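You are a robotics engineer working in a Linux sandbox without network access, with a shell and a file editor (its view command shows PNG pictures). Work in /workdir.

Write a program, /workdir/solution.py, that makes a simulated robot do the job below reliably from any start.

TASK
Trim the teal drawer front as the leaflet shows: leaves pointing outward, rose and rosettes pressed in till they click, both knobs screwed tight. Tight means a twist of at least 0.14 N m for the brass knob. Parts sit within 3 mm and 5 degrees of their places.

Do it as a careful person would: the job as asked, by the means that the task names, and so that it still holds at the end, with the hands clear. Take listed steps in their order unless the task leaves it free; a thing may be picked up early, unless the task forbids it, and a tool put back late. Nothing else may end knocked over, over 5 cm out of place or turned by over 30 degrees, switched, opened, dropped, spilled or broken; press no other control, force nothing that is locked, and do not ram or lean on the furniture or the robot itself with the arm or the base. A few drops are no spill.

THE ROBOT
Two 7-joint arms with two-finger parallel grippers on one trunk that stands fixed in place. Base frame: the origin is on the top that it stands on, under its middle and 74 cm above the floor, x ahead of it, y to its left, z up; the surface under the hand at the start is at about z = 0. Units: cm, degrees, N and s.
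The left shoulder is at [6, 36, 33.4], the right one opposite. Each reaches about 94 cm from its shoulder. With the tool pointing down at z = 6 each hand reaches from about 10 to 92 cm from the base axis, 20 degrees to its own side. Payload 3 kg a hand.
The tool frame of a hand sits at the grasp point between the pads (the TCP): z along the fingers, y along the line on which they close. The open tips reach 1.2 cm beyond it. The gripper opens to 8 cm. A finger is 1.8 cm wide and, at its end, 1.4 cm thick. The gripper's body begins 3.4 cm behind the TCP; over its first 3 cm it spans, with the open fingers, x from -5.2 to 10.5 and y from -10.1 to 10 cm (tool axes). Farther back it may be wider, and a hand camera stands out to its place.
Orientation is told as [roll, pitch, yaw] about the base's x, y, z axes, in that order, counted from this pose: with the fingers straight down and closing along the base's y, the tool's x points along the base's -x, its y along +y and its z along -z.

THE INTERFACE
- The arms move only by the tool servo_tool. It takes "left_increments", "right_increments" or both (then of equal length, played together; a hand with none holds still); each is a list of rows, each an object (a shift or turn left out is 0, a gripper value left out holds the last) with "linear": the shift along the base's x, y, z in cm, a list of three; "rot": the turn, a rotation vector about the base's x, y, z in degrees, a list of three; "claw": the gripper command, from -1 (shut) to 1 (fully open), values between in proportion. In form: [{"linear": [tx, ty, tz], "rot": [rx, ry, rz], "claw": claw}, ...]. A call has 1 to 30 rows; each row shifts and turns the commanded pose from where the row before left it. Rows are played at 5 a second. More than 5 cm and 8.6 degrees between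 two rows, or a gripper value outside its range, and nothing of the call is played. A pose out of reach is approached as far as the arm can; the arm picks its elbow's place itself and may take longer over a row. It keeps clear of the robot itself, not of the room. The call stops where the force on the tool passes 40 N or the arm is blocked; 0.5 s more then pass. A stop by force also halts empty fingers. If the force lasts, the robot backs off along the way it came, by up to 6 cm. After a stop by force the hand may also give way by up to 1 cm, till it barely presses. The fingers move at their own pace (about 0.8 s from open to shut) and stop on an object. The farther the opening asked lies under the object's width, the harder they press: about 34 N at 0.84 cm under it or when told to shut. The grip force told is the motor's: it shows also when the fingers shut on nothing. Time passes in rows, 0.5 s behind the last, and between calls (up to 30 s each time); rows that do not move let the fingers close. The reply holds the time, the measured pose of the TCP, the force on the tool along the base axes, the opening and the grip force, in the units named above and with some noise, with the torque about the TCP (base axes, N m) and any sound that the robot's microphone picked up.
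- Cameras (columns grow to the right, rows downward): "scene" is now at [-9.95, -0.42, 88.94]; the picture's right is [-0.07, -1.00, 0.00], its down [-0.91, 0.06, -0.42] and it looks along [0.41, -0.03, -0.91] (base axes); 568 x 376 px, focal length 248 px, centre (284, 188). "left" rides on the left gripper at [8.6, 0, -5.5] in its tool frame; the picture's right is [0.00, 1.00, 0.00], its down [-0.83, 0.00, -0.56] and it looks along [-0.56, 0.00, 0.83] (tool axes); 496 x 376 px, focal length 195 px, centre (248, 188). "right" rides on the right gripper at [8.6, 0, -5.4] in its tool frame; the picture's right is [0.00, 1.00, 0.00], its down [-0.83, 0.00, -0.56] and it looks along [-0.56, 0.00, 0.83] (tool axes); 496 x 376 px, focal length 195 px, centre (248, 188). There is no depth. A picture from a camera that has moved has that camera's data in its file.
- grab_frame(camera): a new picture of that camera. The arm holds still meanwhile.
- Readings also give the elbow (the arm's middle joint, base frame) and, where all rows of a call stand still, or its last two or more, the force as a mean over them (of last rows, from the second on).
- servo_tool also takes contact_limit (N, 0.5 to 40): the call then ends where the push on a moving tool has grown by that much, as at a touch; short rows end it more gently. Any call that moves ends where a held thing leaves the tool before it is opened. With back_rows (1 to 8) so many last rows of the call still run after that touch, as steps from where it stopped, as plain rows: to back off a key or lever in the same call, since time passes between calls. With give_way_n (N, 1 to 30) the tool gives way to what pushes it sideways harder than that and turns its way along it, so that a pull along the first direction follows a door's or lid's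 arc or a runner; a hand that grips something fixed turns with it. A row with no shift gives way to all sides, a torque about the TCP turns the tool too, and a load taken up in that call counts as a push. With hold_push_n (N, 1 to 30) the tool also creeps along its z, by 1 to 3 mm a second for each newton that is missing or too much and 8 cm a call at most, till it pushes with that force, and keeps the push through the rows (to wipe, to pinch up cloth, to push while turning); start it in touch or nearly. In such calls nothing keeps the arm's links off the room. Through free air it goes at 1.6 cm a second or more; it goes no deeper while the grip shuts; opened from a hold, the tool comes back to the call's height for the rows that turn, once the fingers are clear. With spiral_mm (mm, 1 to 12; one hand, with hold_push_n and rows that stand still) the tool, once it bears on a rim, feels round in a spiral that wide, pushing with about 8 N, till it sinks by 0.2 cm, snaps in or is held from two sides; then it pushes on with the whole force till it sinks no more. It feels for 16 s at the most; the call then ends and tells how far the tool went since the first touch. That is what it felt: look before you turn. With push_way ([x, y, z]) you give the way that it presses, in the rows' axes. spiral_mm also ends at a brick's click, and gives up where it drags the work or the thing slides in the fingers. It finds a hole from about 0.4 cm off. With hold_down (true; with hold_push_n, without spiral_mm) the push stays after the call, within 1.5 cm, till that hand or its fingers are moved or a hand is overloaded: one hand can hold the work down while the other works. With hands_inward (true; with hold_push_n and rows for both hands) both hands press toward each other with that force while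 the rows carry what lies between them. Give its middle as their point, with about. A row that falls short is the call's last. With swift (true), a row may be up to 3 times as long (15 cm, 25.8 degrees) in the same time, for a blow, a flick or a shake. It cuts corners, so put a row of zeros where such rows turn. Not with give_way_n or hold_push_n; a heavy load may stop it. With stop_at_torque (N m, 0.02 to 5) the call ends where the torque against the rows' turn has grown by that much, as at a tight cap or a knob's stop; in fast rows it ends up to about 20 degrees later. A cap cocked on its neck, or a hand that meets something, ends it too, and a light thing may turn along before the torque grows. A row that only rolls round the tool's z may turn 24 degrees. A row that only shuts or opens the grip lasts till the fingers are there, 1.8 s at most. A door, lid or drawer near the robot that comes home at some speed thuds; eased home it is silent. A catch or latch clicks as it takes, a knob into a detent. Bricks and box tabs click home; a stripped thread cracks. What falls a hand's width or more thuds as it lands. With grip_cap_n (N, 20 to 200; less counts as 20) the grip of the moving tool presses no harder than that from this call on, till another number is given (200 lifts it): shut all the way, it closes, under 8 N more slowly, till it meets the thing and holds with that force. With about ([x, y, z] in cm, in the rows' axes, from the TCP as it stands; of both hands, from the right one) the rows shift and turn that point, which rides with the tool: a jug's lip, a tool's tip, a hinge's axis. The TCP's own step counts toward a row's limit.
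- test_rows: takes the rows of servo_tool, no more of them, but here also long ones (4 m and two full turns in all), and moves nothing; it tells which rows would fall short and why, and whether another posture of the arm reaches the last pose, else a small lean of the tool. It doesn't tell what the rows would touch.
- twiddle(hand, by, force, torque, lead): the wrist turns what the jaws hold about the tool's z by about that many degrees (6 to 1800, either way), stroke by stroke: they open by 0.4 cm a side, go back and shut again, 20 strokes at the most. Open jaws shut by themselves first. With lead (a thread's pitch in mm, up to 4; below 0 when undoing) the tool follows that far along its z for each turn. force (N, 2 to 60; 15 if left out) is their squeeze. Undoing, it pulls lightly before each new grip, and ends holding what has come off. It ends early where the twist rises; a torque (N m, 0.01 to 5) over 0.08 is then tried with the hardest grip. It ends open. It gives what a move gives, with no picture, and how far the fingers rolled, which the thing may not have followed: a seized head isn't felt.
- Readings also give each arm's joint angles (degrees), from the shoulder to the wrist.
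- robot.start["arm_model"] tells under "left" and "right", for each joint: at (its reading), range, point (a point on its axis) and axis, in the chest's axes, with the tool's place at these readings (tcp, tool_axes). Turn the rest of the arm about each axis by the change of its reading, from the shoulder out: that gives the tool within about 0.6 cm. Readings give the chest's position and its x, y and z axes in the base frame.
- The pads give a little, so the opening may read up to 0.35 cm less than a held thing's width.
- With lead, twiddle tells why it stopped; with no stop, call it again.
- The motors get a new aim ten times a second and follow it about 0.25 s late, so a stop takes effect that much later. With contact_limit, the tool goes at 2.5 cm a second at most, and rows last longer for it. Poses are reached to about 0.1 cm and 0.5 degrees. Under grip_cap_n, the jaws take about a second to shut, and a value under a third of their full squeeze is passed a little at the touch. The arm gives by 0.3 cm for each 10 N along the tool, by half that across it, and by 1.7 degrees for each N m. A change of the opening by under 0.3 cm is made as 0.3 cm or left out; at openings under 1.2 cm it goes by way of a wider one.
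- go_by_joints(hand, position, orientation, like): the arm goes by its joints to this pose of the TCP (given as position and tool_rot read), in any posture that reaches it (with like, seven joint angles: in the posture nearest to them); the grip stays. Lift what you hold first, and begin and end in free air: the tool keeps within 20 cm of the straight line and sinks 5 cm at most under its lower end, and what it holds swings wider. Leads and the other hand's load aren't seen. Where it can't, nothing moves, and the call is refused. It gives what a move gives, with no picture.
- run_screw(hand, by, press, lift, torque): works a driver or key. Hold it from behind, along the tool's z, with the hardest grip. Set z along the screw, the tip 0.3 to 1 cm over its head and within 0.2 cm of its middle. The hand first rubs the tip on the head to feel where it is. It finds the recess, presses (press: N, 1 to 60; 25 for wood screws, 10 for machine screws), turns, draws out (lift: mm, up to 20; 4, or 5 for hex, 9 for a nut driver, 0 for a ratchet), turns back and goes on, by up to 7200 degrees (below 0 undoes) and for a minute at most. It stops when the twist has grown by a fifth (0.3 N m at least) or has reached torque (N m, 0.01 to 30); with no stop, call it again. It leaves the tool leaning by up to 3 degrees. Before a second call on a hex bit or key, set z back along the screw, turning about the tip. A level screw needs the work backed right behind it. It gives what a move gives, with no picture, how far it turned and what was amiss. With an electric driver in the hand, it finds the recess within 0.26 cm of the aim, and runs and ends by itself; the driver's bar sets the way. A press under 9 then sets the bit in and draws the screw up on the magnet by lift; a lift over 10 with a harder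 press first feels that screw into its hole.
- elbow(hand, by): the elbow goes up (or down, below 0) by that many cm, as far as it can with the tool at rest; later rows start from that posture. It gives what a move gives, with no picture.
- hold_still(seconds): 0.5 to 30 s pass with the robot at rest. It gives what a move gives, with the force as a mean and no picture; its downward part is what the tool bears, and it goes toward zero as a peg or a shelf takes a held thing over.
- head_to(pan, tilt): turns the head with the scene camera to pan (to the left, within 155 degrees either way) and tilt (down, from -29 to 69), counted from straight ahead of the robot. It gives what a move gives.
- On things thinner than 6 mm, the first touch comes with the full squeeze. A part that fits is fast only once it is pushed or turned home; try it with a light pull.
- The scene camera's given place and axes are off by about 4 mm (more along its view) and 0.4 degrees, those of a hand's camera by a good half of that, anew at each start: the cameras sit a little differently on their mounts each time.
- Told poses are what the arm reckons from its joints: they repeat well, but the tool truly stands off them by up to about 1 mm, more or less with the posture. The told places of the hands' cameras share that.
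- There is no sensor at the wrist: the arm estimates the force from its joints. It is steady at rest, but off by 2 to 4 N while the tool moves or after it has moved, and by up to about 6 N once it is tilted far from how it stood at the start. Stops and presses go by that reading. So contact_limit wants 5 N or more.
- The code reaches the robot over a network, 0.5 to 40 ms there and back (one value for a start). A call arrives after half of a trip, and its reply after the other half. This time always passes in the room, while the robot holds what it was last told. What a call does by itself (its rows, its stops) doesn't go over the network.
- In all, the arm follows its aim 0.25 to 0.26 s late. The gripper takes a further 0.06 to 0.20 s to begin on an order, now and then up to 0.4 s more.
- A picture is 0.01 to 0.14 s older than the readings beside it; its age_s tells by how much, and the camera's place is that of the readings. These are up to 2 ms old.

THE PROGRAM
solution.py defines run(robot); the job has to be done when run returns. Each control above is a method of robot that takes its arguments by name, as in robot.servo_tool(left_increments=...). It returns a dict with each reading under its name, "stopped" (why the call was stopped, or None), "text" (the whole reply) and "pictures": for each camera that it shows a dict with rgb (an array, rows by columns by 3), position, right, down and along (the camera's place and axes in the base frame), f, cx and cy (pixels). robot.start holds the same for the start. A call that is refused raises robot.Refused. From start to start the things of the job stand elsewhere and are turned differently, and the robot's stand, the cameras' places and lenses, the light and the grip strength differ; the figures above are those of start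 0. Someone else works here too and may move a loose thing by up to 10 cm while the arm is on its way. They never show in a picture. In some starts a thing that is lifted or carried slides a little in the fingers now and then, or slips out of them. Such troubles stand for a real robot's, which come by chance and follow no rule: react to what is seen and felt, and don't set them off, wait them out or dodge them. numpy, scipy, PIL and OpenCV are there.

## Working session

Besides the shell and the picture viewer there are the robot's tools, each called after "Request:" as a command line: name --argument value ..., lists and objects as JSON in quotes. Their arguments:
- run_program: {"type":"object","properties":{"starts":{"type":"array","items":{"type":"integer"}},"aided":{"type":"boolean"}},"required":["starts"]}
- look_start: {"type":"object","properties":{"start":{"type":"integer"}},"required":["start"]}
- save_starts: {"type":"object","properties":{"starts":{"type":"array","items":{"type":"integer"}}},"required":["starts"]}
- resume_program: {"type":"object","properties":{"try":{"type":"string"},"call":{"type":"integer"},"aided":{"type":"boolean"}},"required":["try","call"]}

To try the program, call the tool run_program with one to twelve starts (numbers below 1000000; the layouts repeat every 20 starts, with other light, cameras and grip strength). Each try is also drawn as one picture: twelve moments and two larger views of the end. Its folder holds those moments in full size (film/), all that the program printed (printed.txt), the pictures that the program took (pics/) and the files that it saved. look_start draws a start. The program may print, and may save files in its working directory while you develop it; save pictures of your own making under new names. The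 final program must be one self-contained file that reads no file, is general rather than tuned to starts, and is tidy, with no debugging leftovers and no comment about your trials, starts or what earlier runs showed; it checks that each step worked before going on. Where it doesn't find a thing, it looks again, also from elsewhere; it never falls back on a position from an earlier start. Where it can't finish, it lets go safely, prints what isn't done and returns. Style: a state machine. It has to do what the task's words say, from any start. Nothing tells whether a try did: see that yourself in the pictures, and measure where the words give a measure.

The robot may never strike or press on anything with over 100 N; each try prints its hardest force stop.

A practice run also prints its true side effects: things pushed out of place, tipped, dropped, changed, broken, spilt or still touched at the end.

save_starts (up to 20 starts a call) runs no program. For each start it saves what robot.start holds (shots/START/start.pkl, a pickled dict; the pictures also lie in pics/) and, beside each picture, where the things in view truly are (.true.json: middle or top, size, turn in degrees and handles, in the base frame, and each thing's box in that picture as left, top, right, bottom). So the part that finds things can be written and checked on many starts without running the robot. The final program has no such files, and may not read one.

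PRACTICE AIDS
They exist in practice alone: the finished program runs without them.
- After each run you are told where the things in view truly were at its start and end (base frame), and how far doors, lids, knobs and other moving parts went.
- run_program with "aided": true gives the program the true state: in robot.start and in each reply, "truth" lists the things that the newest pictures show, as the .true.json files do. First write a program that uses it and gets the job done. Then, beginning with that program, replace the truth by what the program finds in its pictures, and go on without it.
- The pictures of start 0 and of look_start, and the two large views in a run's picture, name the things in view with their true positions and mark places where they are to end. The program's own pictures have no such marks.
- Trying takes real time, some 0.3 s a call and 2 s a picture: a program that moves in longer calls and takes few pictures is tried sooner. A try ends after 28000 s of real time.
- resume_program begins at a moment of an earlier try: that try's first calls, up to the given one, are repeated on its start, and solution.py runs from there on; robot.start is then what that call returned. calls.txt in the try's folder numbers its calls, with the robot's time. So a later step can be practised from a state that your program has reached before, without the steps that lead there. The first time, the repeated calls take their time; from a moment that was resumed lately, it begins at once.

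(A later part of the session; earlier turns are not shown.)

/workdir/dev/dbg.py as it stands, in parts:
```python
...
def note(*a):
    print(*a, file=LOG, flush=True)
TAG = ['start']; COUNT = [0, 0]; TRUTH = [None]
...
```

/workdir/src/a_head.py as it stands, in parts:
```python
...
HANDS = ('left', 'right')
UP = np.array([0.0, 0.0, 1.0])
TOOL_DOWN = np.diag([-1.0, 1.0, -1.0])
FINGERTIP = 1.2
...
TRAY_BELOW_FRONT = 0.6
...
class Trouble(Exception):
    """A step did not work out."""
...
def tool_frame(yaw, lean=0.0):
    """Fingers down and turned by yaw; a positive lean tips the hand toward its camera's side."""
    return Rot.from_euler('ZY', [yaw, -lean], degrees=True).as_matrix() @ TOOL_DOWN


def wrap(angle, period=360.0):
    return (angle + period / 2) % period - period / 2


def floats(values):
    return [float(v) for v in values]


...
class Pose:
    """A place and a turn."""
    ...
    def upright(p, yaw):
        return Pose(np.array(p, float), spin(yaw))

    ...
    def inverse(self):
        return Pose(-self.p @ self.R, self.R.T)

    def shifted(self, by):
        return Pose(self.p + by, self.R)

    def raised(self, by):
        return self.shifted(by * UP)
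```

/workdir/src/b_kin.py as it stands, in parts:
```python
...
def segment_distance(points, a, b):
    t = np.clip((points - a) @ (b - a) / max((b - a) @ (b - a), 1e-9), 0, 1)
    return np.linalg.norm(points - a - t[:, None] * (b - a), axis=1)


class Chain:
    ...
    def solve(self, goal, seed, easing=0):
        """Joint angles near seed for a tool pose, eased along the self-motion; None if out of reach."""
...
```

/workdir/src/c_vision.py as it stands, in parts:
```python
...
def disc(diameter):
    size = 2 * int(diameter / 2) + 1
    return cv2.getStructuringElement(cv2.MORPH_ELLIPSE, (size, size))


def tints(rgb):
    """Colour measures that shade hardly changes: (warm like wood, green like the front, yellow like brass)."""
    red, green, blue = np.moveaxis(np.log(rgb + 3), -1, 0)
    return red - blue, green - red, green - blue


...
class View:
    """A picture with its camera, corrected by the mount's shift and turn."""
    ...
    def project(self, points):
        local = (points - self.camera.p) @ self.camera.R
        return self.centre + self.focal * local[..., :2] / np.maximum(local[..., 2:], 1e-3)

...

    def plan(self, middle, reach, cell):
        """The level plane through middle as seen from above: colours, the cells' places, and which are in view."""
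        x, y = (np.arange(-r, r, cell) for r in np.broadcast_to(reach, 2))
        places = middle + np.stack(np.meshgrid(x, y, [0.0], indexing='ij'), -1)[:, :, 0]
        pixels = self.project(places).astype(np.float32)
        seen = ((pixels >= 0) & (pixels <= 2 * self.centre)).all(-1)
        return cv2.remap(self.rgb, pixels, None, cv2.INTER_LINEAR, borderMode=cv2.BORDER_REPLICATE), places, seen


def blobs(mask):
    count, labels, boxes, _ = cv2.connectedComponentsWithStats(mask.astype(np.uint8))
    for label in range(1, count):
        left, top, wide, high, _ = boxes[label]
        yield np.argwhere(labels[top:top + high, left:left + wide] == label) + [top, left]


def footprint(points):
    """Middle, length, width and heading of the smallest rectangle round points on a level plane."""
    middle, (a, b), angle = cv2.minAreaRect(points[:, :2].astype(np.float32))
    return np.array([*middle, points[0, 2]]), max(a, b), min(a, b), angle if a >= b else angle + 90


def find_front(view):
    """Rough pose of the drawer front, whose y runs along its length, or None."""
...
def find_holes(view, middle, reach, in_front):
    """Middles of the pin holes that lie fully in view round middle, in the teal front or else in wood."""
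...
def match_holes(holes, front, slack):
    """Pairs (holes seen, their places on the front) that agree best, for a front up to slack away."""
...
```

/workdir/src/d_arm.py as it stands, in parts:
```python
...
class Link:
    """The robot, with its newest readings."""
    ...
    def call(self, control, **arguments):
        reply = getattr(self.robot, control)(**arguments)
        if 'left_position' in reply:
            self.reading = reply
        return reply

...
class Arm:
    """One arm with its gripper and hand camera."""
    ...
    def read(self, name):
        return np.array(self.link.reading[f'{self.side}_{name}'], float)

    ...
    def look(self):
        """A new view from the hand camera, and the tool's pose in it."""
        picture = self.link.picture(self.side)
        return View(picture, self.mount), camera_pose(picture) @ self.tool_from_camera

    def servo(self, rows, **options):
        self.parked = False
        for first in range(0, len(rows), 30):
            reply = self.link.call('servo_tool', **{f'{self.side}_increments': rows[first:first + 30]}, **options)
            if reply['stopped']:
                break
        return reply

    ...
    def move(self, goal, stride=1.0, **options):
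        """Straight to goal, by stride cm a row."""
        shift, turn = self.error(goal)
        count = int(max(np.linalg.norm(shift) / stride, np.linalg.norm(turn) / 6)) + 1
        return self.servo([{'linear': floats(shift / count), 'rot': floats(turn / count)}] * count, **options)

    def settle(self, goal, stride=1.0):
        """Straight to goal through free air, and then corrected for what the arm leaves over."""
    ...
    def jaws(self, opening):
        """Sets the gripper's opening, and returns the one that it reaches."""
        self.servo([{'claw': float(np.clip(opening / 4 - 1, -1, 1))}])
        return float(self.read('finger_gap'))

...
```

View /workdir/v/a.png

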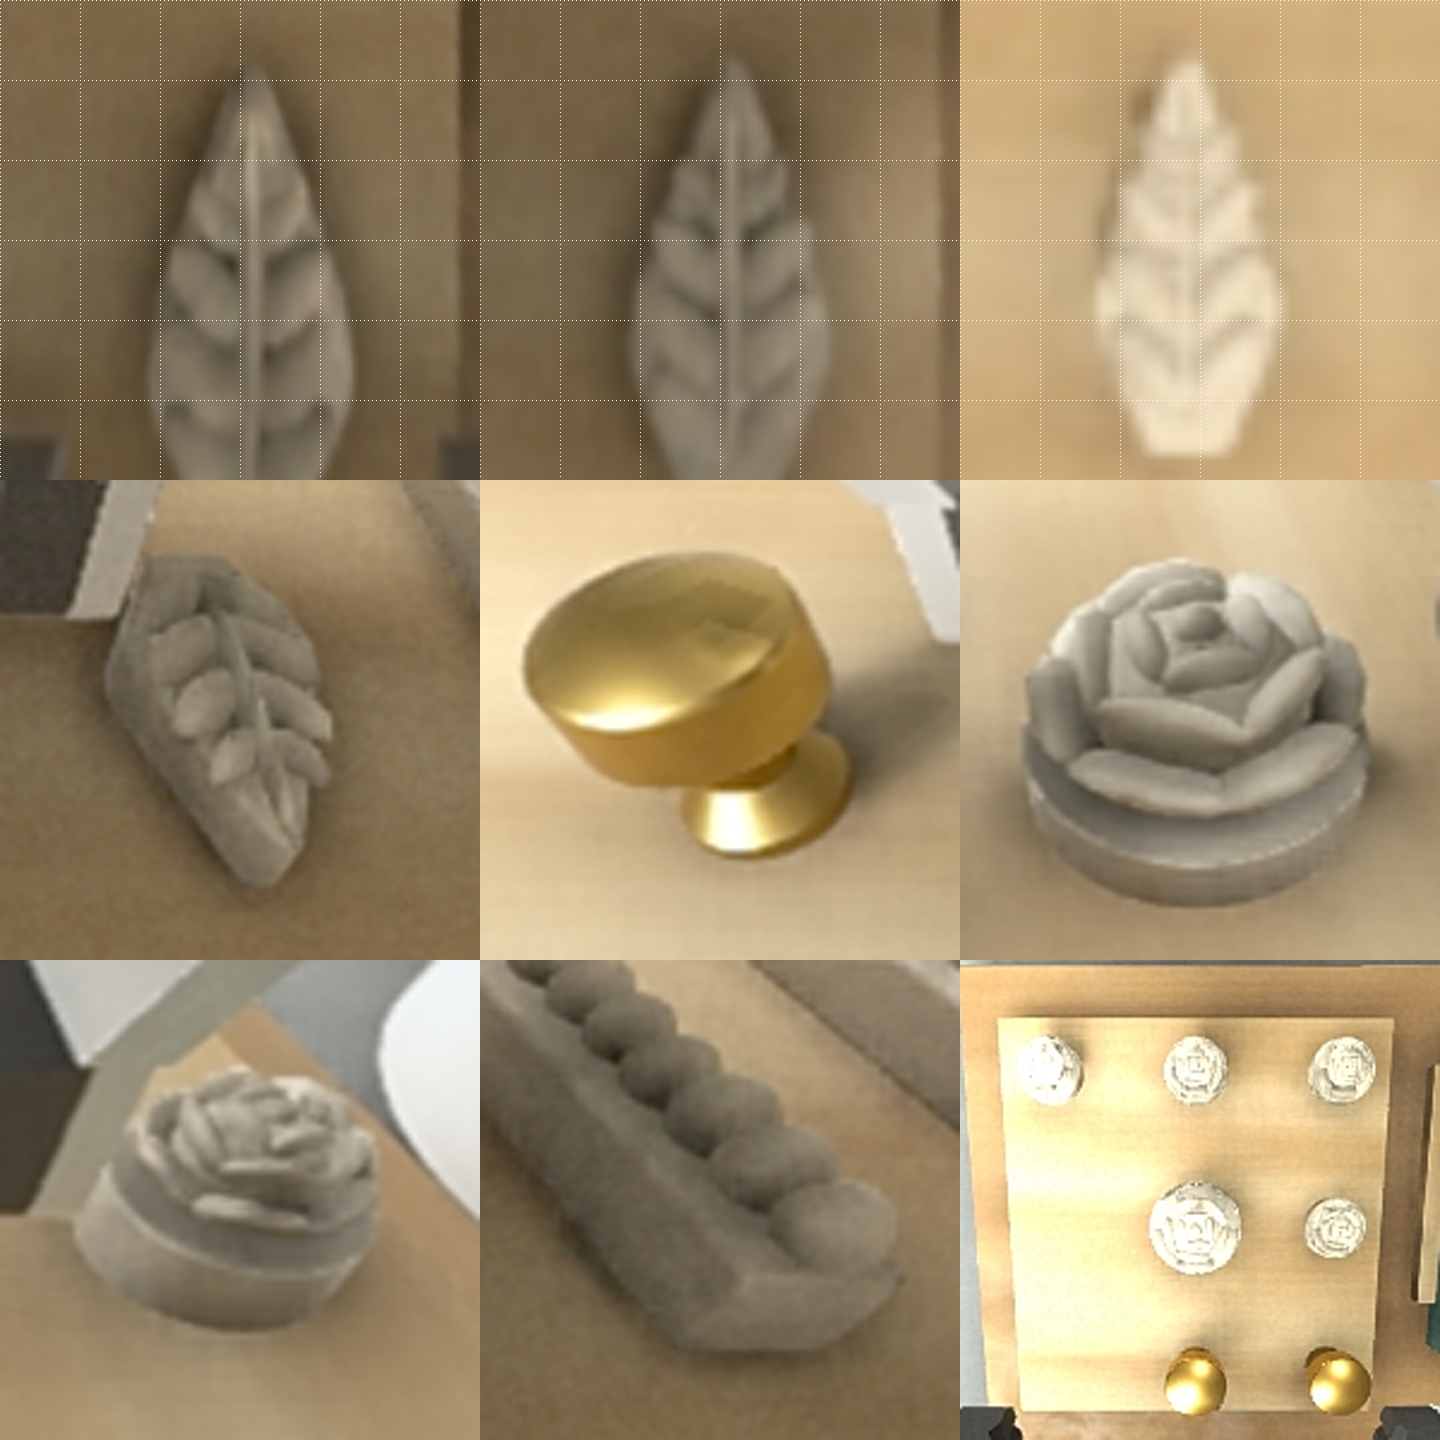

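```bash
cd /workdir; cat > src/a2_parts.py <<'E'
# ---------------------------------------------------------------- the parts and their places

def lathe(*rings):
    """Points of a round body, from (radius, height) pairs."""
    angles = np.radians(np.arange(0, 360, 10))
    return np.array([(r * np.cos(a), r * np.sin(a), z) for r, z in rings for a in angles])


def mirrored(*points):
    return np.array([(x, side * y, z) for x, y, z in points for side in (1, -1)])


def moulding(length):
    half = length / 2
    return mirrored(*[(end * (half - inset), y, z) for end in (1, -1)
                      for inset, y, z in ((0, 0.7, 0), (0, 0.7, 0.8), (0.3, 0.3, 1.2), (0.5, 0.1, 1.35))])


@dataclass(eq=False)
class Kind:
    """A sort of part. Its frame lies in its foot, midway between its pins, with x along it."""
    name: str
    pieces: tuple
    pins: tuple
    grips: tuple
    grip_height: float
    fixing: str
    pin_length: float = 0.8

    def __post_init__(self):
        self.body = np.vstack(self.pieces)
        self.length, self.width, self.height = np.ptp(self.body, axis=0)
        self.round = len(self.pins) == 1
        self.pin_roots = np.outer(self.pins, [1.0, 0, 0])


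LEAF_RIM = ((2.2, 0.12), (1.0, 0.6), (-0.4, 1.1), (-0.9, 1.15), (-2.7, 0.5))
LEAF = Kind('leaf', (mirrored(*[(x, y, z) for x, y in LEAF_RIM for z in (0, 0.75)], (1, 0.4, 1.05), (-1.4, 0.6, 1.1)),),
            (-1.3, 1.3), (-0.7,), 1.35, 'set')
LONG = Kind('long moulding', (moulding(16),), (-5.8, 5.8), (0,), 1.35, 'set')
SHORT = Kind('short moulding', (moulding(8),), (-1.8, 1.8), (1.9, -1.9), 1.35, 'set')
ROSE = Kind('rose', (lathe((2.3, 0), (2.3, 0.8), (2.05, 1.7), (1.2, 2.45)),), (0,), (0,), 1.4, 'click')
ROSETTE = Kind('rosette', (lathe((1.5, 0), (1.5, 0.8), (1.25, 1.4), (0.7, 1.8)),), (0,), (0,), 1.4, 'click')
KNOB = Kind('knob', (lathe((0.9, 0), (0.9, 0.15), (0.4, 0.8)), lathe((1.5, 1.9), (1.5, 2.9), (0.9, 3.2))),
            (0,), (0,), 2.6, 'screw', 0.9)
KINDS = (LEAF, LONG, SHORT, ROSE, ROSETTE, KNOB)


E
cat > src/c2_parts.py <<'E'
def contrast(view, kind, on_front):
    """A picture whose value rises from a part of this kind to the ground beside it."""
    rgb = view.rgb
    warm, green, yellow = tints(rgb)
    if on_front:
        return 0.7 * green if kind is not KNOB else -0.25 * warm
    if kind is KNOB:
        return -0.6 * yellow
    return np.where(rgb[..., 0] > 249, np.maximum(warm, 0.45), warm)


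def outline(view, kind, pose):
    """A part's outline in a view: its points in the part's frame, their pixels, and outward normals there."""
    projected = [view.project(pose(piece)).astype(np.float32) for piece in kind.pieces]
    hulls = [cv2.convexHull(pixels, returnPoints=False)[:, 0] for pixels in projected]
    points, normals = [], []
    for piece, pixels, hull in zip(kind.pieces, projected, hulls):
        for a, b in zip(hull, np.roll(hull, -1)):
            edge = pixels[b] - pixels[a]
            length = np.linalg.norm(edge)
            count = int(np.clip(length / 2 + 0.5, 1, 60))
            points.append(piece[a] + np.outer((np.arange(count) + 0.5) / count, piece[b] - piece[a]))
            normals.append(np.tile(edge[::-1] * [1, -1] / length, (count, 1)))
    points, normals = np.vstack(points), np.vstack(normals)
    pixels = view.project(pose(points))
    shown = ((pixels > 3) & (pixels < 2 * view.centre - 3)).all(1)
    for corners, hull in zip(projected, hulls):
        shown &= [cv2.pointPolygonTest(corners[hull], floats(p), False) < 0 for p in pixels + normals]
    return points[shown], pixels[shown], normals[shown]


def nudged(pose, by):
    """The pose after a shift and a turn (six numbers) in its own frame."""
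    return pose @ Pose(by[:3], Rot.from_rotvec(by[3:], degrees=True).as_matrix())


def fit_outline(view, kind, pose, picture, freedoms, slack):
    """Moves a part's pose, within the freedoms of nudged, till its outline lies on edges up to slack away.

    Returns the pose and the share of the outline that the picture bears out.
    """
    scale = view.focal / np.linalg.norm(pose.p - view.camera.p)
    basis = np.diag([0.01, 0.01, 0.01, 0.1, 0.1, 0.1])[list(freedoms)]
    for reach in np.maximum(np.array([1, 1, 0.5, 0.25, 0, 0]) * slack * scale, 2.5):
        points, pixels, normals = outline(view, kind, pose)
        if len(points) < 12:
            return pose, 0.0
        steps = np.arange(-reach - 1.5, reach + 1.6, 0.25)
        spots = (pixels[:, None] + steps[:, None] * normals[:, None]).astype(np.float32)
        profiles = cv2.remap(picture, spots, None, cv2.INTER_LINEAR, borderMode=cv2.BORDER_REPLICATE)
        rises = profiles[:, 12:] - profiles[:, :-12]
        offsets = steps[6:-6][np.argmax(rises * (1 - 0.3 * (steps[6:-6] / reach) ** 2), axis=1)]
        strength = np.clip(rises.max(1) / 0.06 - 1, 0, 1)
        slopes = np.array([((view.project(nudged(pose, b)(points)) - pixels) * normals).sum(1) for b in basis]).T
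        slopes = np.column_stack([slopes, np.ones(len(points))])
        x = np.zeros(slopes.shape[1])
        for spread in np.linspace(reach, 0.7, 6):
            weights = strength / (1 + ((offsets - slopes @ x) / spread) ** 2) ** 2
            stiffness = np.diag(np.r_[np.full(len(basis), 0.002), 0.2 * len(points)])
            x = np.linalg.solve((slopes.T * weights) @ slopes + stiffness, slopes.T @ (weights * offsets))
        pose = nudged(pose, x[:-1] @ basis)
    return pose, float(np.mean(strength * (np.abs(offsets - slopes @ x) < 1.3)))


def fit_standing(view, kind, pose, on_front=False, slack=0.6):
    """Fits a part that stands on its foot."""
    return fit_outline(view, kind, pose, contrast(view, kind, on_front), (0, 1) if kind.round else (0, 1, 5), slack)


def find_parts(view, kind, middle):
    """Poses of the parts of a kind that stand on wood round middle, at its height."""
    cell, waist = 0.1, 2.5 if kind is KNOB else 0.8
    picture = contrast(view, kind, False)
    values, places, seen = view.plan(middle + waist * UP, 20, cell, picture)
    values = np.where(seen, cv2.GaussianBlur(values, (0, 0), 1), -9)
    guesses = []
    for level in np.arange(-0.5, -0.25, 0.03) if kind is KNOB else np.arange(0.1, 0.62, 0.04):
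        mask = cv2.morphologyEx((values < level).astype(np.uint8), cv2.MORPH_CLOSE, disc(7))
        for cells in blobs(cv2.morphologyEx(mask, cv2.MORPH_OPEN, disc(5))):
            centre, length, width, heading = footprint(places[tuple(cells.T)])
            excess = np.array([length - kind.length, width - kind.width])
            filled = len(cells) * cell ** 2 / max(length * width, 1e-6)
            if excess.min() > -0.7 and excess.max() < 1.2 and filled > 0.5:
                guesses.append((np.abs(excess).sum(), centre - waist * UP, heading))
    parts, tried = [], []
    for _, centre, heading in sorted(guesses, key=lambda guess: guess[0]):
        if all(np.linalg.norm(centre - other) > 0.4 for other in tried):
            tried.append(centre)
            fits = [fit_outline(view, kind, Pose.upright(centre, heading + turn), picture,
                                (0, 1) if kind.round else (0, 1, 5), 0.6) for turn in (0, 180)[:1 + (kind is LEAF)]]
            pose, share = max(fits, key=lambda fit: fit[1])
            if share > 0.5 and all(np.linalg.norm(pose.p - other.p) > 1.2 for other, _ in parts):
                parts.append((pose, share))
    return parts


E
python3 - <<'E'
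s=open('/workdir/src/c_vision.py').read()
s=s.replace('''    def plan(self, middle, reach, cell):
        """The level plane through middle as seen from above: colours, the cells' places, and which are in view."""''','''    def plan(self, middle, reach, cell, picture=None):
        """The level plane through middle as seen from above: values, the cells' places, and which are in view."""''')
s=s.replace("return cv2.remap(self.rgb, pixels,","picture = self.rgb if picture is None else picture\n        return cv2.remap(picture, pixels,")
open('/workdir/src/c_vision.py','w').write(s)
E
cat > dev/lib.py <<'E'
import pickle,glob,time,sys
for _f in ('a_head','a2_parts','b_kin','c_vision','c2_parts'): exec(open(f'/workdir/src/{_f}.py').read())
def PK(f): return pickle.load(open(f,'rb'))
def PIC(f): return list(PK(f)['pictures'].values())[0]
SLOTS={LEAF:[(9.6,28.5),(9.6,23.5)],LONG:[(2.5,38.5),(2.5,33.5)],SHORT:[(-1.5,28.5),(-1.5,23.5)],ROSE:[(2,-31)],ROSETTE:[(-5.5,-24),(-5.5,-31),(-5.5,-38),(2,-24)],KNOB:[(9.5,-24),(9.5,-31)]}
def overlay(v,kind,pose,size=300,margin=1.25):
    pts,px,n=outline(v,kind,pose); c=(px.max(0)+px.min(0))/2; r=max(np.ptp(px,axis=0).max()/2*margin+4,20); s=size/2/r
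    M=np.array([[-s,0,size/2+s*c[0]],[0,-s,size/2+s*c[1]]])
    im=cv2.warpAffine(np.clip((v.picture['rgb'][...,::-1]/255.)**.75*255,0,255).astype(np.uint8),M,(size,size),flags=cv2.INTER_CUBIC)
    for p in px@M[:,:2].T+M[:,2]: cv2.circle(im,(int(p[0]+.5),int(p[1]+.5)),1,(0,0,255),-1)
    return im
def sheet(ims,cols,out='v/a.png'):
    ims=list(ims)
    while len(ims)%cols: ims.append(ims[0]*0)
    cv2.imwrite(out,np.vstack([np.hstack(ims[i:i+cols]) for i in range(0,len(ims),cols)]))
E
cat > dev/t5.py <<'E'
exec(open('dev/lib.py').read())
E={k:[] for k in KINDS}; t=time.time()
for d in sorted(glob.glob('runs/01[12]_start*')):
    for h,fs,sg in (('left',('p004','p005'),1),('right',('p009','p010'),-1)):
      m,fp,yaw=PK(f'{d}/{h}_mount.pkl'); F=np.array([round(fp[0]),round(fp[1]-.5)+.5,fp[2]])
      for f in fs:
        v=View(PIC(f'{d}/{f}_{h}_tray.pkl'),m)
        for k in KINDS:
            ps=find_parts(v,k,F+[2,31*sg,-.6]); want=[s for s in SLOTS[k] if s[1]*sg>0]
            good=0
            for p,sh in ps:
                e=[p.p[:2]-F[:2]-s for s in want]; e=min(e,key=np.linalg.norm) if e else np.array([9,9])
                if np.linalg.norm(e)<.6: good+=1; E[k].append([*e,0 if k.round else wrap(p.yaw,360 if k is LEAF else 180),sh])
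                else: print('FALSE',d,f,k.name,(p.p-F).round(1),round(sh,2))
            if good!=len(want): print('MISS',d,f,k.name,good)
for k in KINDS:
    e=np.array(E[k]); print(k.name,len(e),'mean',e.mean(0).round(2),'std',e.std(0).round(2),'min share',e[:,3].min().round(2),'max yaw',np.abs(e[:,2]).max().round(1))
print(time.time()-t)
E
python3 dev/t5.py
```

```text
FALSE runs/011_start4 p009 short moulding [ 11.1 -36.4  -0.6] 0.52
FALSE runs/011_start4 p010 short moulding [ 11.2 -36.3  -0.6] 0.56
FALSE runs/012_start11 p009 short moulding [ 11.  -36.3  -0.6] 0.52
FALSE runs/012_start11 p010 short moulding [ 11.2 -36.2  -0.6] 0.53
FALSE runs/012_start13 p005 short moulding [ 6.6 33.7 -0.6] 0.9
FALSE runs/012_start13 p009 short moulding [ 11.  -36.3  -0.6] 0.51
FALSE runs/012_start13 p010 short moulding [ 11.3 -36.2  -0.6] 0.56
FALSE runs/012_start15 p005 leaf [20.8 12.  -0.6] 0.51
FALSE runs/012_start15 p009 rosette [  1.7 -30.2  -0.6] 0.53
MISS runs/012_start15 p009 rosette 3
FALSE runs/012_start15 p010 rosette [  1.9 -30.2  -0.6] 0.55
MISS runs/012_start15 p010 rosette 3
FALSE runs/012_start16 p010 short moulding [ 11.2 -36.2  -0.6] 0.58
FALSE runs/012_start19 p005 rosette [ 8.9 23.5 -0.6] 0.63
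FALSE runs/012_start19 p009 rosette [  2.7 -30.6  -0.6] 0.5
FALSE runs/012_start19 p010 short moulding [ 11.2 -36.2  -0.6] 0.56
FALSE runs/012_start2 p004 rosette [ 8.9 28.2 -0.6] 0.55
FALSE runs/012_start2 p010 leaf [ 20.4 -12.7  -0.6] 0.56
FALSE runs/012_start2 p010 short moulding [ 11.2 -36.3  -0.6] 0.58
FALSE runs/012_start3 p004 short moulding [-0.7 38.6 -0.6] 0.85
FALSE runs/012_start3 p005 short moulding [ 2.5 38.6 -0.6] 0.85
FALSE runs/012_start3 p009 leaf [ -5.2 -32.1  -0.6] 0.52
FALSE runs/012_start3 p009 short moulding [ 11.  -36.2  -0.6] 0.52
FALSE runs/012_start3 p010 short moulding [ 11.3 -36.1  -0.6] 0.53
FALSE runs/012_start5 p009 short moulding [ 11.  -36.3  -0.6] 0.5
FALSE runs/012_start5 p010 short moulding [ 11.2 -36.2  -0.6] 0.52
FALSE runs/012_start8 p005 rosette [ 9.4 28.4 -0.6] 0.63
FALSE runs/012_start8 p010 short moulding [ 11.2 -36.2  -0.6] 0.56
leaf 44 mean [ 0.07 -0.06  7.87  0.97] std [ 0.12  0.1  32.29  0.1 ] min share 0.54 max yaw 156.6
long moulding 44 mean [-0.08  0.09  0.01  0.98] std [0.1  0.09 0.19 0.02] min share 0.93 max yaw 0.4
short moulding 44 mean [-0.09 -0.05 -0.03  0.97] std [0.1  0.09 0.34 0.04] min share 0.85 max yaw 1.1
rose 22 mean [-0.03 -0.04  0.    0.99] std [0.06 0.06 0.   0.03] min share 0.89 max yaw 0.0
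rosette 86 mean [-0.06 -0.01  0.    0.98] std [0.08 0.09 0.   0.05] min share 0.79 max yaw 0.0
knob 44 mean [-0.01 -0.08  0.    0.86] std [0.06 0.06 0.   0.06] min share 0.69 max yaw 0.0
20.66785478591919
```

```bash
cd /workdir; cat > dev/t6.py <<'E'
exec(open('dev/lib.py').read())
d='runs/012_start15'; m,fp,yaw=PK(f'{d}/right_mount.pkl'); ims=[]
for f in ('p009','p010'):
    v=View(PIC(f'{d}/{f}_right_tray.pkl'),m)
    rgb,pl,_=v.plan(fp+[0,-34,.2],9,.05); w,g,y=tints(rgb)
    cm=lambda a:cv2.applyColorMap(np.clip((a+.2)/1.*255,0,255).astype(np.uint8),cv2.COLORMAP_TURBO)
    ims+=[rgb.astype(np.uint8)[...,::-1],cm(w),cm(v.plan(fp+[0,-34,.2],9,.05,contrast(v,ROSE,False))[0]),cm(np.where((rgb[...,0]>249)&(rgb[...,2]<240),np.maximum(w,.45),w))]
    print(rgb[180-110,60:140:6].round().astype(int).tolist()); print(rgb[180+40,60:290:16].round().astype(int).tolist())
sheet(ims,4)
E
python3 dev/t6.py
```

```text
[[254, 253, 228], [253, 255, 230], [255, 255, 247], [254, 254, 254], [252, 253, 251], [255, 254, 253], [255, 255, 248], [254, 253, 251], [255, 255, 254], [215, 208, 189], [205, 195, 168], [215, 204, 175], [188, 168, 127], [248, 221, 167]]
[[254, 253, 208], [255, 255, 199], [254, 253, 193], [254, 254, 192], [254, 252, 186], [252, 247, 181], [253, 245, 178], [254, 235, 169], [251, 215, 153], [247, 246, 239], [254, 252, 236], [242, 237, 218], [251, 251, 237], [212, 206, 177], [202, 185, 152]]
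[[253, 244, 192], [253, 242, 195], [253, 252, 231], [252, 252, 242], [255, 255, 252], [251, 251, 245], [249, 247, 238], [243, 240, 226], [241, 240, 228], [193, 186, 159], [211, 204, 176], [198, 189, 160], [157, 138, 103], [216, 189, 141]]
[[254, 239, 181], [254, 232, 173], [254, 228, 170], [254, 226, 168], [252, 222, 162], [250, 219, 159], [252, 218, 156], [247, 213, 153], [227, 194, 141], [238, 235, 215], [254, 253, 239], [251, 250, 235], [217, 214, 190], [170, 161, 136], [156, 144, 116]]
```

View /workdir/v/a.png

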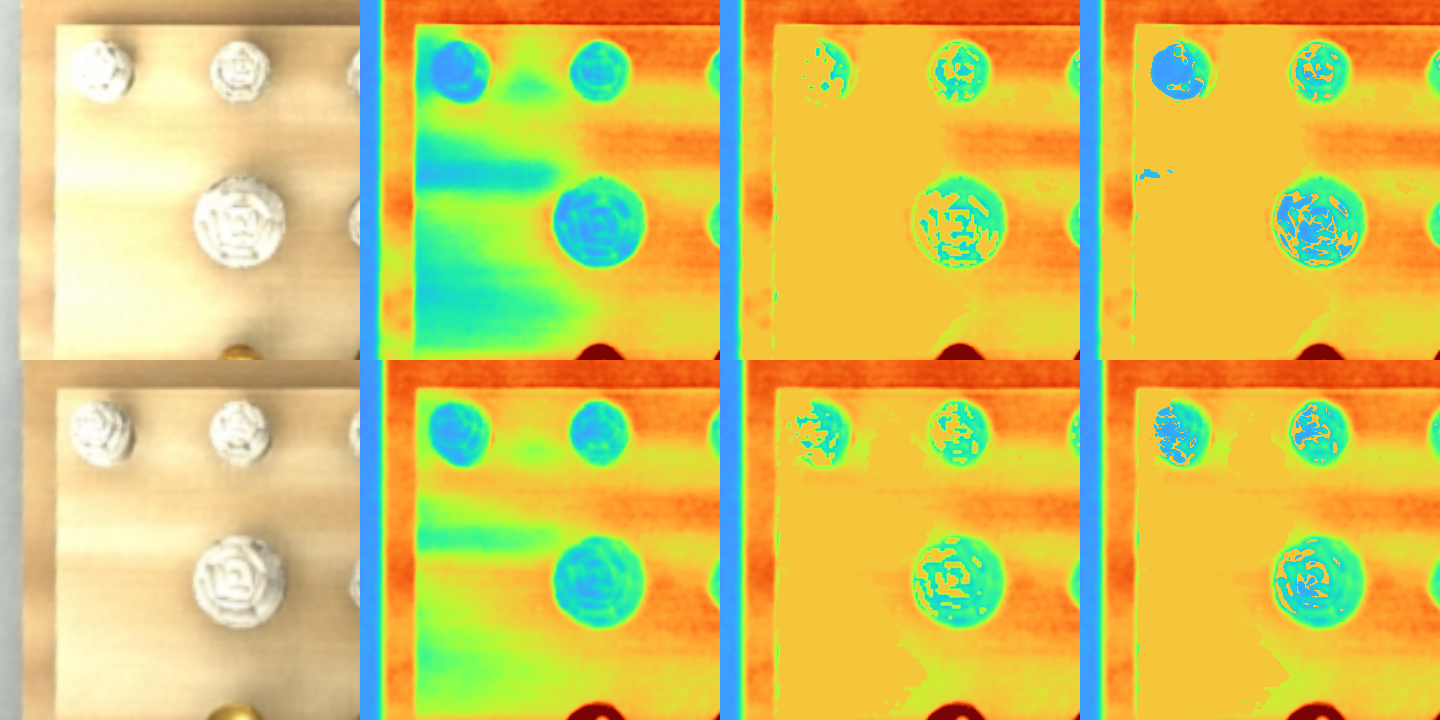

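```bash
cd /workdir; python3 - <<'E'
s=open('/workdir/src/c2_parts.py').read()
a=s.index('def contrast'); b=s.index('def outline')
s=s[:a]+'''def contrast(view, kind, on_front):
    """A picture whose value rises from a part of this kind to the ground beside it."""
    warm, green, yellow = tints(view.rgb)
    if on_front:
        return -0.25 * warm if kind is KNOB else 0.7 * green
    return -0.6 * yellow if kind is KNOB else warm


'''+s[b:]
a=s.index('def fit_standing')
s=s[:a]+'''def fit_standing(view, kind, pose, picture, slack=0.6):
    return fit_outline(view, kind, pose, picture, (0, 1) if kind.round else (0, 1, 5), slack)


@dataclass(eq=False)
class Part:
    kind: Kind
    pose: Pose

    def distance(self, points):
        """How far points lie outside the part's footprint, seen from above."""
        reach = (self.kind.length - self.kind.width) / 2
        middle = (self.kind.body[:, 0].max() + self.kind.body[:, 0].min()) / 2
        ends = self.pose([(middle - reach, 0, 0), (middle + reach, 0, 0)])[:, :2]
        return segment_distance(np.atleast_2d(points)[:, :2], *ends) - self.kind.width / 2


def guess_parts(view, kinds, middle, picture, levels, waist):
    """Rough parts from the patches of picture, at any of these levels, that have the size of one of the kinds."""
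    cell, guesses = 0.1, []
    values, places, seen = view.plan(middle + waist * UP, 20, cell, picture)
    values = np.where(seen, cv2.GaussianBlur(values, (0, 0), 1), -9)
    for level in levels:
        mask = cv2.morphologyEx((values < level).astype(np.uint8), cv2.MORPH_CLOSE, disc(7))
        for cells in blobs(cv2.morphologyEx(mask, cv2.MORPH_OPEN, disc(5))):
            centre, length, width, heading = footprint(places[tuple(cells.T)])
            for kind in kinds:
                excess = np.array([length - kind.length, width - kind.width])
                if excess.min() > -0.7 and excess.max() < 1.2 and len(cells) * cell ** 2 > 0.5 * length * width:
                    guesses += [(np.abs(excess).sum(), Part(kind, Pose.upright(centre - waist * UP, heading + turn)))
                                for turn in ((0, 180) if kind is LEAF else (0,))]
    kept = []
    for _, part in sorted(guesses, key=lambda guess: guess[0]):
        if not any(part.kind is other.kind and np.linalg.norm(part.pose.p - other.pose.p) < 0.4
                   and (part.kind is not LEAF or abs(wrap(part.pose.yaw - other.pose.yaw)) < 90) for other in kept):
            kept.append(part)
    return kept


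def find_parts(view, middle):
    """The parts that stand on wood round middle, at its height."""
    found = []
    for kinds, levels, waist, enough in (((KNOB,), np.arange(-0.5, -0.25, 0.03), 2.5, 0.55),
                                         (CAST_KINDS, np.arange(0.02, 0.62, 0.035), 0.8, 0.7)):
        picture = contrast(view, kinds[0], False)
        for guess in guess_parts(view, kinds, middle, picture, levels, waist):
            pose, share = fit_standing(view, guess.kind, guess.pose, picture)
            if share > enough:
                found.append((share + 0.02 * guess.kind.length, Part(guess.kind, pose)))
    parts = []
    for _, part in sorted(found, key=lambda fit: -fit[0]):
        if all(other.distance(part.pose.p)[0] > 0.3 for other in parts):
            parts.append(part)
    return parts


'''
open('/workdir/src/c2_parts.py','w').write(s)
s=open('/workdir/src/a2_parts.py').read()
s=s.replace("KINDS = (LEAF, LONG, SHORT, ROSE, ROSETTE, KNOB)","CAST_KINDS = (LEAF, LONG, SHORT, ROSE, ROSETTE)")
open('/workdir/src/a2_parts.py','w').write(s)
E
echo "KINDS=CAST_KINDS+(KNOB,)" >> dev/lib.py
cat > dev/t5.py <<'E'
exec(open('dev/lib.py').read())
E={k:[] for k in KINDS}; t=time.time()
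for d in sorted(glob.glob('runs/01[12]_start*')):
    for h,fs,sg in (('left',('p004','p005'),1),('right',('p009','p010'),-1)):
      m,fp,yaw=PK(f'{d}/{h}_mount.pkl'); F=np.array([round(fp[0]),round(fp[1]-.5)+.5,fp[2]])
      for f in fs:
        v=View(PIC(f'{d}/{f}_{h}_tray.pkl'),m); parts=find_parts(v,F+[2,31*sg,-.6])
        for k in KINDS:
            want=[s for s in SLOTS[k] if s[1]*sg>0]
            good=0
            for p in [q.pose for q in parts if q.kind is k]:
                e=[p.p[:2]-F[:2]-s for s in want]; e=min(e,key=np.linalg.norm) if e else np.array([9,9])
                if np.linalg.norm(e)<.6: good+=1; E[k].append([*e,0 if k.round else wrap(p.yaw,360 if k is LEAF else 180)])
                else: print('FALSE',d,f,k.name,(p.p-F).round(1))
            if good!=len(want): print('MISS',d,f,k.name,good)
for k in KINDS:
    e=np.array(E[k]); print(k.name,len(e),'mean',e.mean(0).round(2),'std',e.std(0).round(2),'max yaw',np.abs(e[:,2]).max().round(1))
print(time.time()-t)
E
python3 dev/t5.py
```

```text
leaf 44 mean [ 0.08 -0.05  0.71] std [0.12 0.1  1.08] max yaw 2.2
long moulding 44 mean [-0.08  0.09  0.01] std [0.1  0.09 0.19] max yaw 0.4
short moulding 44 mean [-0.08 -0.05  0.02] std [0.1  0.09 0.27] max yaw 0.9
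rose 22 mean [-0.03 -0.03  0.  ] std [0.06 0.06 0.  ] max yaw 0.0
rosette 88 mean [-0.05 -0.01  0.  ] std [0.08 0.08 0.  ] max yaw 0.0
knob 44 mean [-0.01 -0.08  0.  ] std [0.06 0.06 0.  ] max yaw 0.0
7.94706654548645
```

```bash
cd /workdir; cat >> src/a2_parts.py <<'E'
# The leaflet's steps in their order: kind, place on the front (x across it, y along it) and turn.
LEAFLET = ((ROSE, 0, 0, 0), (LEAF, 0, -5.6, -90), (LEAF, 0, 5.6, 90),
           (ROSETTE, -6, 10, 0), (ROSETTE, -6, -10, 0), (ROSETTE, 6, 10, 0), (ROSETTE, 6, -10, 0),
           (LONG, -6, 0, 90), (LONG, 6, 0, 90), (SHORT, 0, -10, 0), (SHORT, 0, 10, 0),
           (KNOB, 0, 15.2, 0), (KNOB, 0, -15.2, 0))


E
cat >> src/c_vision.py <<'E'
def track_front(view, front, near):
    """The front's pose corrected by the holes in view, most exactly near a point; None without holes."""
    holes, pattern = match_holes(find_holes(view, front.p, 20, True), front, 0.8)
    if not len(holes):
        return None
    errors = (holes - front(pattern))[:, :2]
    trust = 1 / (0.015 + 0.003 * np.linalg.norm(holes - near, axis=1))

    def misfit(x):
        moved = nudged(front, np.array([x[0], x[1], 0, 0, 0, x[2]]))
        return np.r_[((holes - moved(pattern))[:, :2] * trust[:, None]).ravel(), x / [0.3, 0.3, 0.25]]

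    x = least_squares(misfit, np.zeros(3), loss='soft_l1').x
    return nudged(front, np.array([x[0], x[1], 0, 0, 0, x[2]]))


E
cat > src/e_job.py <<'E'
# ---------------------------------------------------------------- the job

CARRY_HEIGHT = 5.0
JAW_ROOM = 1.3
KNOB_TORQUE = 0.2
UNDERSIDE = np.array([(x, y, -3.4) for x in np.arange(-5, 10.6, 1.55) for y in np.arange(-10, 10.1, 1.25)
                      if min(abs(x), abs(y)) <= 2.5])


def crowding(tool, kind, others, floor):
    """By how much the hand, opened for a part of this kind, comes too near other parts or the floor."""
    inner = (kind.width + JAW_ROOM) / 2
    fingers = tool(mirrored(*[(x, inner + y, FINGERTIP) for x in (-0.9, 0, 0.9) for y in (0, 0.8, 1.6)]))
    body = tool(UNDERSIDE)
    worst = floor + 0.8 - body[:, 2].min()
    for other in others:
        top = other.pose.p[2] + other.kind.height
        for points, margin in ((fingers, 0.3), (body, 0.6)):
            worst = max(worst, (margin - np.maximum(other.distance(points), points[:, 2] - top)).max())
    return max(worst, 0)


@dataclass
class Plan:
    """How one part gets to its seat: by which arm, and with the tool in which pose in the part's frame."""
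    arm: Arm
    part: Part
    seat: Pose
    grip: Pose


class Job:
    """The state machine. Each state is a method that returns the next state, or None at the end."""

    def __init__(self, robot):
        self.link = Link(robot)
        self.arms = [Arm(self.link, side) for side in HANDS]
        self.front = None
        self.todo = [Part(kind, Pose.upright((x, y, 0), yaw)) for kind, x, y, yaw in LEAFLET]
        self.done = []
        self.stock = []
        self.plan = self.held = None

    def run(self):
        state = self.locate
        while state:
            state = state()

    # ---- helpers

    def rest_pose(self, arm):
        return Pose(np.array([42.0, 48 * arm.sign, 30]), TOOL_DOWN)

    def travel(self, arm, hover, work=None):
        for other in self.arms:
            if other is not arm:
                self.park(other)
        arm.travel(hover, work or hover.raised(-1), self.front)

    def park(self, arm):
        if not arm.parked:
            arm.travel(self.rest_pose(arm), self.rest_pose(arm), self.front)
            arm.parked = True

    def above(self, tool, foot):
        """The tool raised till a part whose foot is at that height clears everything."""
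        return tool.raised(self.front.p[2] + CARRY_HEIGHT - foot.p[2])

    def placed(self):
        return [Part(part.kind, self.front @ part.pose) for part in self.done]

    def plans(self, arm, part, target, lean):
        """Ways to take a part to its target with the hand leaning so, the likeliest first."""
        kind = part.kind
        outward = part.pose.p - arm.chain.shoulder
        away = np.degrees(np.arctan2(outward[1], outward[0])) + 180 - part.pose.yaw
        yaws = away + np.array([0, 20, -20, 45, -45, 80, -80, 120, -120, 180]) if kind.round else (180, 0)
        for yaw in yaws:
            for along in kind.grips:
                grip = Pose(np.array([along, 0, kind.grip_height + 0.011 * lean]), tool_frame(yaw, lean))
                for turn in (0, 180) if kind in (LONG, SHORT) else (0,):
                    yield Plan(arm, part, target.pose @ Pose.upright((0, 0, 0), turn), grip)

    def cost(self, plan):
        total = 0
        others = [part for part in self.stock if part is not plan.part] + self.placed()
        for foot in (plan.part.pose, self.front @ plan.seat):
            tool = foot @ plan.grip
            total += 30 * crowding(tool, plan.part.kind, others, self.front.p[2])
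            stations = total < 30 and plan.arm.chain.stations(self.above(tool, foot), tool)
            if not stations:
                return np.inf
            total += stations[0][0]
        return total

    # ---- states

    def locate(self):
        self.front = find_front(View(self.link.robot.start['pictures']['scene']))
        for arm in self.arms:
            arm.move(self.rest_pose(arm), 3)
            arm.parked = True
        return self.calibrate

    def calibrate(self):
        for arm in self.arms:
            pictures = []
            for place, yaw in (((4, 0, 14), 0), ((0, -2 * arm.sign, 11), -90 * arm.sign), ((-3, 0, 12), 180)):
                self.travel(arm, self.front @ Pose(np.array(place, float), tool_frame(yaw)))
                pictures.append(arm.look()[0].picture)
            _, self.front = calibrate(pictures, self.front)
            touch = self.front @ Pose(np.array([3, 0, FINGERTIP]), tool_frame(180))
            arm.jaws(2)
            arm.move(touch.raised(1), 1.5)
            arm.move(touch.raised(-1), 0.1, contact_limit=6)
            level = arm.pose.p[2] - FINGERTIP
            arm.move(touch.raised(7))
            arm.mount, self.front = calibrate(pictures, self.front, level)
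            note('MOUNT', arm.side, *arm.mount.round(3), *self.front.p.round(3), round(self.front.yaw, 3))
            arm.jaws(8)
            self.travel(arm, self.front @ Pose(np.array([6, 31 * arm.sign, 15.0]), tool_frame(0, -25)))
            self.stock += find_parts(arm.look()[0], self.front((2, 31 * arm.sign, -TRAY_BELOW_FRONT)))
        for part in self.stock:
            if part.kind.round:
                part.pose = Pose(part.pose.p, self.front.R)
        return self.choose

    def choose(self):
        if not self.todo:
            return self.finish
        target, best = self.todo[0], (np.inf, None)
        for lean in (0, 8, 14):
            for part in sorted((part for part in self.stock if part.kind is target.kind), key=lambda p: -p.pose.p[0]):
                arm = self.arms[int(self.front.inverse()(part.pose.p)[1] < 0)]
                for plan in self.plans(arm, part, target, lean):
                    cost = self.cost(plan) + 0.15 * lean
                    best = (cost, plan) if cost < best[0] else best
                    if best[0] < 1.5 + 0.2 * lean:
                        break
                else:
                    continue
                break
            if best[0] < 3 + 0.2 * lean:
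                break
        self.plan = best[1]
        TAG[0] = target.kind.name.split()[0] + str(len(self.done))
        note('PLAN', TAG[0], round(best[0], 1), 'lean', lean, self.plan.part.pose.p.round(2), self.plan.grip.p, round(self.plan.grip.yaw))
        return self.approach

    def approach(self):
        arm, part, grip = self.plan.arm, self.plan.part, self.plan.grip
        arm.jaws(part.kind.width + JAW_ROOM)
        self.travel(arm, self.above(part.pose @ grip, part.pose), part.pose @ grip)
        view, _ = arm.look()
        pose, share = fit_standing(view, part.kind, part.pose, contrast(view, part.kind, False))
        note('HOVER', (pose.p - part.pose.p).round(2), round(pose.yaw, 1), round(share, 2))
        if share < 0.4:
            raise Trouble(f'the {part.kind.name} is not where it was')
        part.pose = pose
        return self.grasp

    def grasp(self):
        arm, part, grip = self.plan.arm, self.plan.part, self.plan.grip
        tool = part.pose @ grip
        arm.settle(tool.raised(part.kind.height - grip.p[2] + FINGERTIP + 0.3))
        reply = arm.move(tool, 0.4, contact_limit=10)
        arm.settle(tool)
        self.at_grip = arm.pose
        gap = arm.jaws(0)
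        self.at_grip = arm.pose
        if abs(gap - part.kind.width + 0.15) > 0.4:
            raise Trouble(f'the fingers missed the {part.kind.name}')
        return self.lift

    def lift(self):
        arm, part, grip = self.plan.arm, self.plan.part, self.plan.grip
        kind = part.kind
        arm.move(self.at_grip.raised(1.2), 0.3)
        hover = self.above(self.at_grip, part.pose)
        arm.move(hover)
        if kind in (LONG, SHORT):
            arm.move(hover.shifted(2.2 * hover.R[:, 1]))
        view, tool = arm.look()
        holes = find_holes(view, part.pose.p, kind.length / 2 + 1.5, False)
        self.held = self.at_grip.inverse() @ part.pose
        note('HELD by outline', self.held.p.round(3), 'holes', self.at_grip.inverse()(holes).round(3).tolist())
        pins = part.pose(kind.pin_roots)
        shifts = [(hole - pin) @ part.pose.R for hole in holes for pin in pins if np.linalg.norm(hole - pin) < 0.35]
        nominal = grip.inverse()
        offset = (self.held.p - nominal.p) @ nominal.R
        if shifts:
            offset += np.mean(shifts, axis=0)
        self.held = nominal @ Pose.upright(offset, 0)
        self.held.p[1] = 0
        arm.load = self.held(kind.body[::3] - kind.pin_length * UP)
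        self.stock.remove(part)
        return self.carry

    def carry(self):
        arm, kind = self.plan.arm, self.plan.part.kind
        seat = self.front @ self.plan.seat
        tool = seat @ self.held.inverse()
        hover = self.above(tool, seat)
        self.travel(arm, hover.shifted(2.2 * hover.R[:, 1] * (kind in (LONG, SHORT))), tool)
        view, tool = arm.look()
        front = track_front(view, self.front, seat.p)
        pose, share = fit_outline(view, kind, tool @ self.held, contrast(view, kind, True), (0, 1) if kind.round else (0, 1, 5), 0.4)
        d = (tool @ self.held).inverse() @ pose
        note('AIM front', front and (front.p.round(3), round(front.yaw, 2)), 'held', self.held.p.round(3), 'seen', d.p.round(3), round(d.yaw, 1), round(share, 2), truth(kind, pose.p))
        DATA.append(dict(tag='p%03d_%s' % (COUNT[0], TAG[0]), kind=kind.name, mount=arm.mount, tool=(tool.p, tool.R), held=(self.held.p, self.held.R), front=(self.front.p, self.front.R)))
        self.front = front or self.front
        return self.insert

    def insert(self):
        arm, kind = self.plan.arm, self.plan.part.kind
        seat = self.front @ self.plan.seat
        goal = seat @ self.held.inverse()
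        arm.move(self.above(goal, seat))
        arm.settle(goal.raised(kind.pin_length + 0.25))
        arm.move(goal.raised(-0.3), 0.1, contact_limit=6)
        left = arm.pose.p - goal.p
        note('INSERT', left.round(2))
        if left[2] > kind.pin_length - 0.12:
            arm.servo([{}] * 3, hold_push_n=10, spiral_mm=4, push_way=[0, 0, -1])
            note('SPIRAL', (arm.pose.p - goal.p).round(2))
        if kind.fixing == 'click':
            arm.servo([{}] * 10, hold_push_n=28, push_way=[0, 0, -1])
            note('PRESS', (arm.pose.p - goal.p).round(2))
        if kind.fixing == 'screw':
            for _ in range(3):
                reply = self.link.call('twiddle', hand=arm.side, by=1800, lead=1.0, torque=KNOB_TORQUE)
                if 'torque asked' in reply['text']:
                    break
            note('SCREW', (arm.pose.p - goal.p).round(2))
        return self.release

    def release(self):
        arm, kind = self.plan.arm, self.plan.part.kind
        seat = self.front @ self.plan.seat
        arm.jaws(kind.width + 1.0)
        arm.load = np.empty((0, 3))
        arm.move(arm.pose.raised(CARRY_HEIGHT))
        view, _ = arm.look()
        front = track_front(view, self.front, seat.p)
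        self.front = front or self.front
        seat = self.front @ self.plan.seat
        pose, share = fit_standing(view, kind, seat, contrast(view, kind, True))
        d = seat.inverse() @ pose
        note('CHECK', d.p.round(2), round(d.yaw, 1), round(share, 2), truth(kind, pose.p))
        self.done.append(self.todo.pop(0))
        return self.choose

    def finish(self):
        for arm in self.arms:
            self.park(arm)


def run(robot):
    Job(robot).run()
E
cat >> dev/dbg.py <<'E'
DATA = []
def truth(kind, near):
    T = [t for t in TRUTH[0] or [] if kind.name.split()[0] in t['name'] and (kind.name != 'rose' or 'rosette' not in t['name'])]
    if not T: return ''
    t = min(T, key=lambda t: np.linalg.norm(np.array(t['centre']) - near))
    return 'TRUTH', t['centre'], t['yaw'], t['tilt'], t['foot_top_z']
_run = run
def run(robot):
    try: _run(robot)
    finally: pickle.dump(DATA, open('data.pkl', 'wb'))
E
cat > dev/mk.sh <<'E'
cd /workdir; cat src/a_head.py src/a2_parts.py src/b_kin.py src/c_vision.py src/c2_parts.py src/d_arm.py src/e_job.py > solution.py
[ "$1" = clean ] || cat dev/dbg.py $2 >> solution.py
python3 -c "import ast;ast.parse(open('/workdir/solution.py').read())"
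E
bash dev/mk.sh
```

```text
(no output)
```

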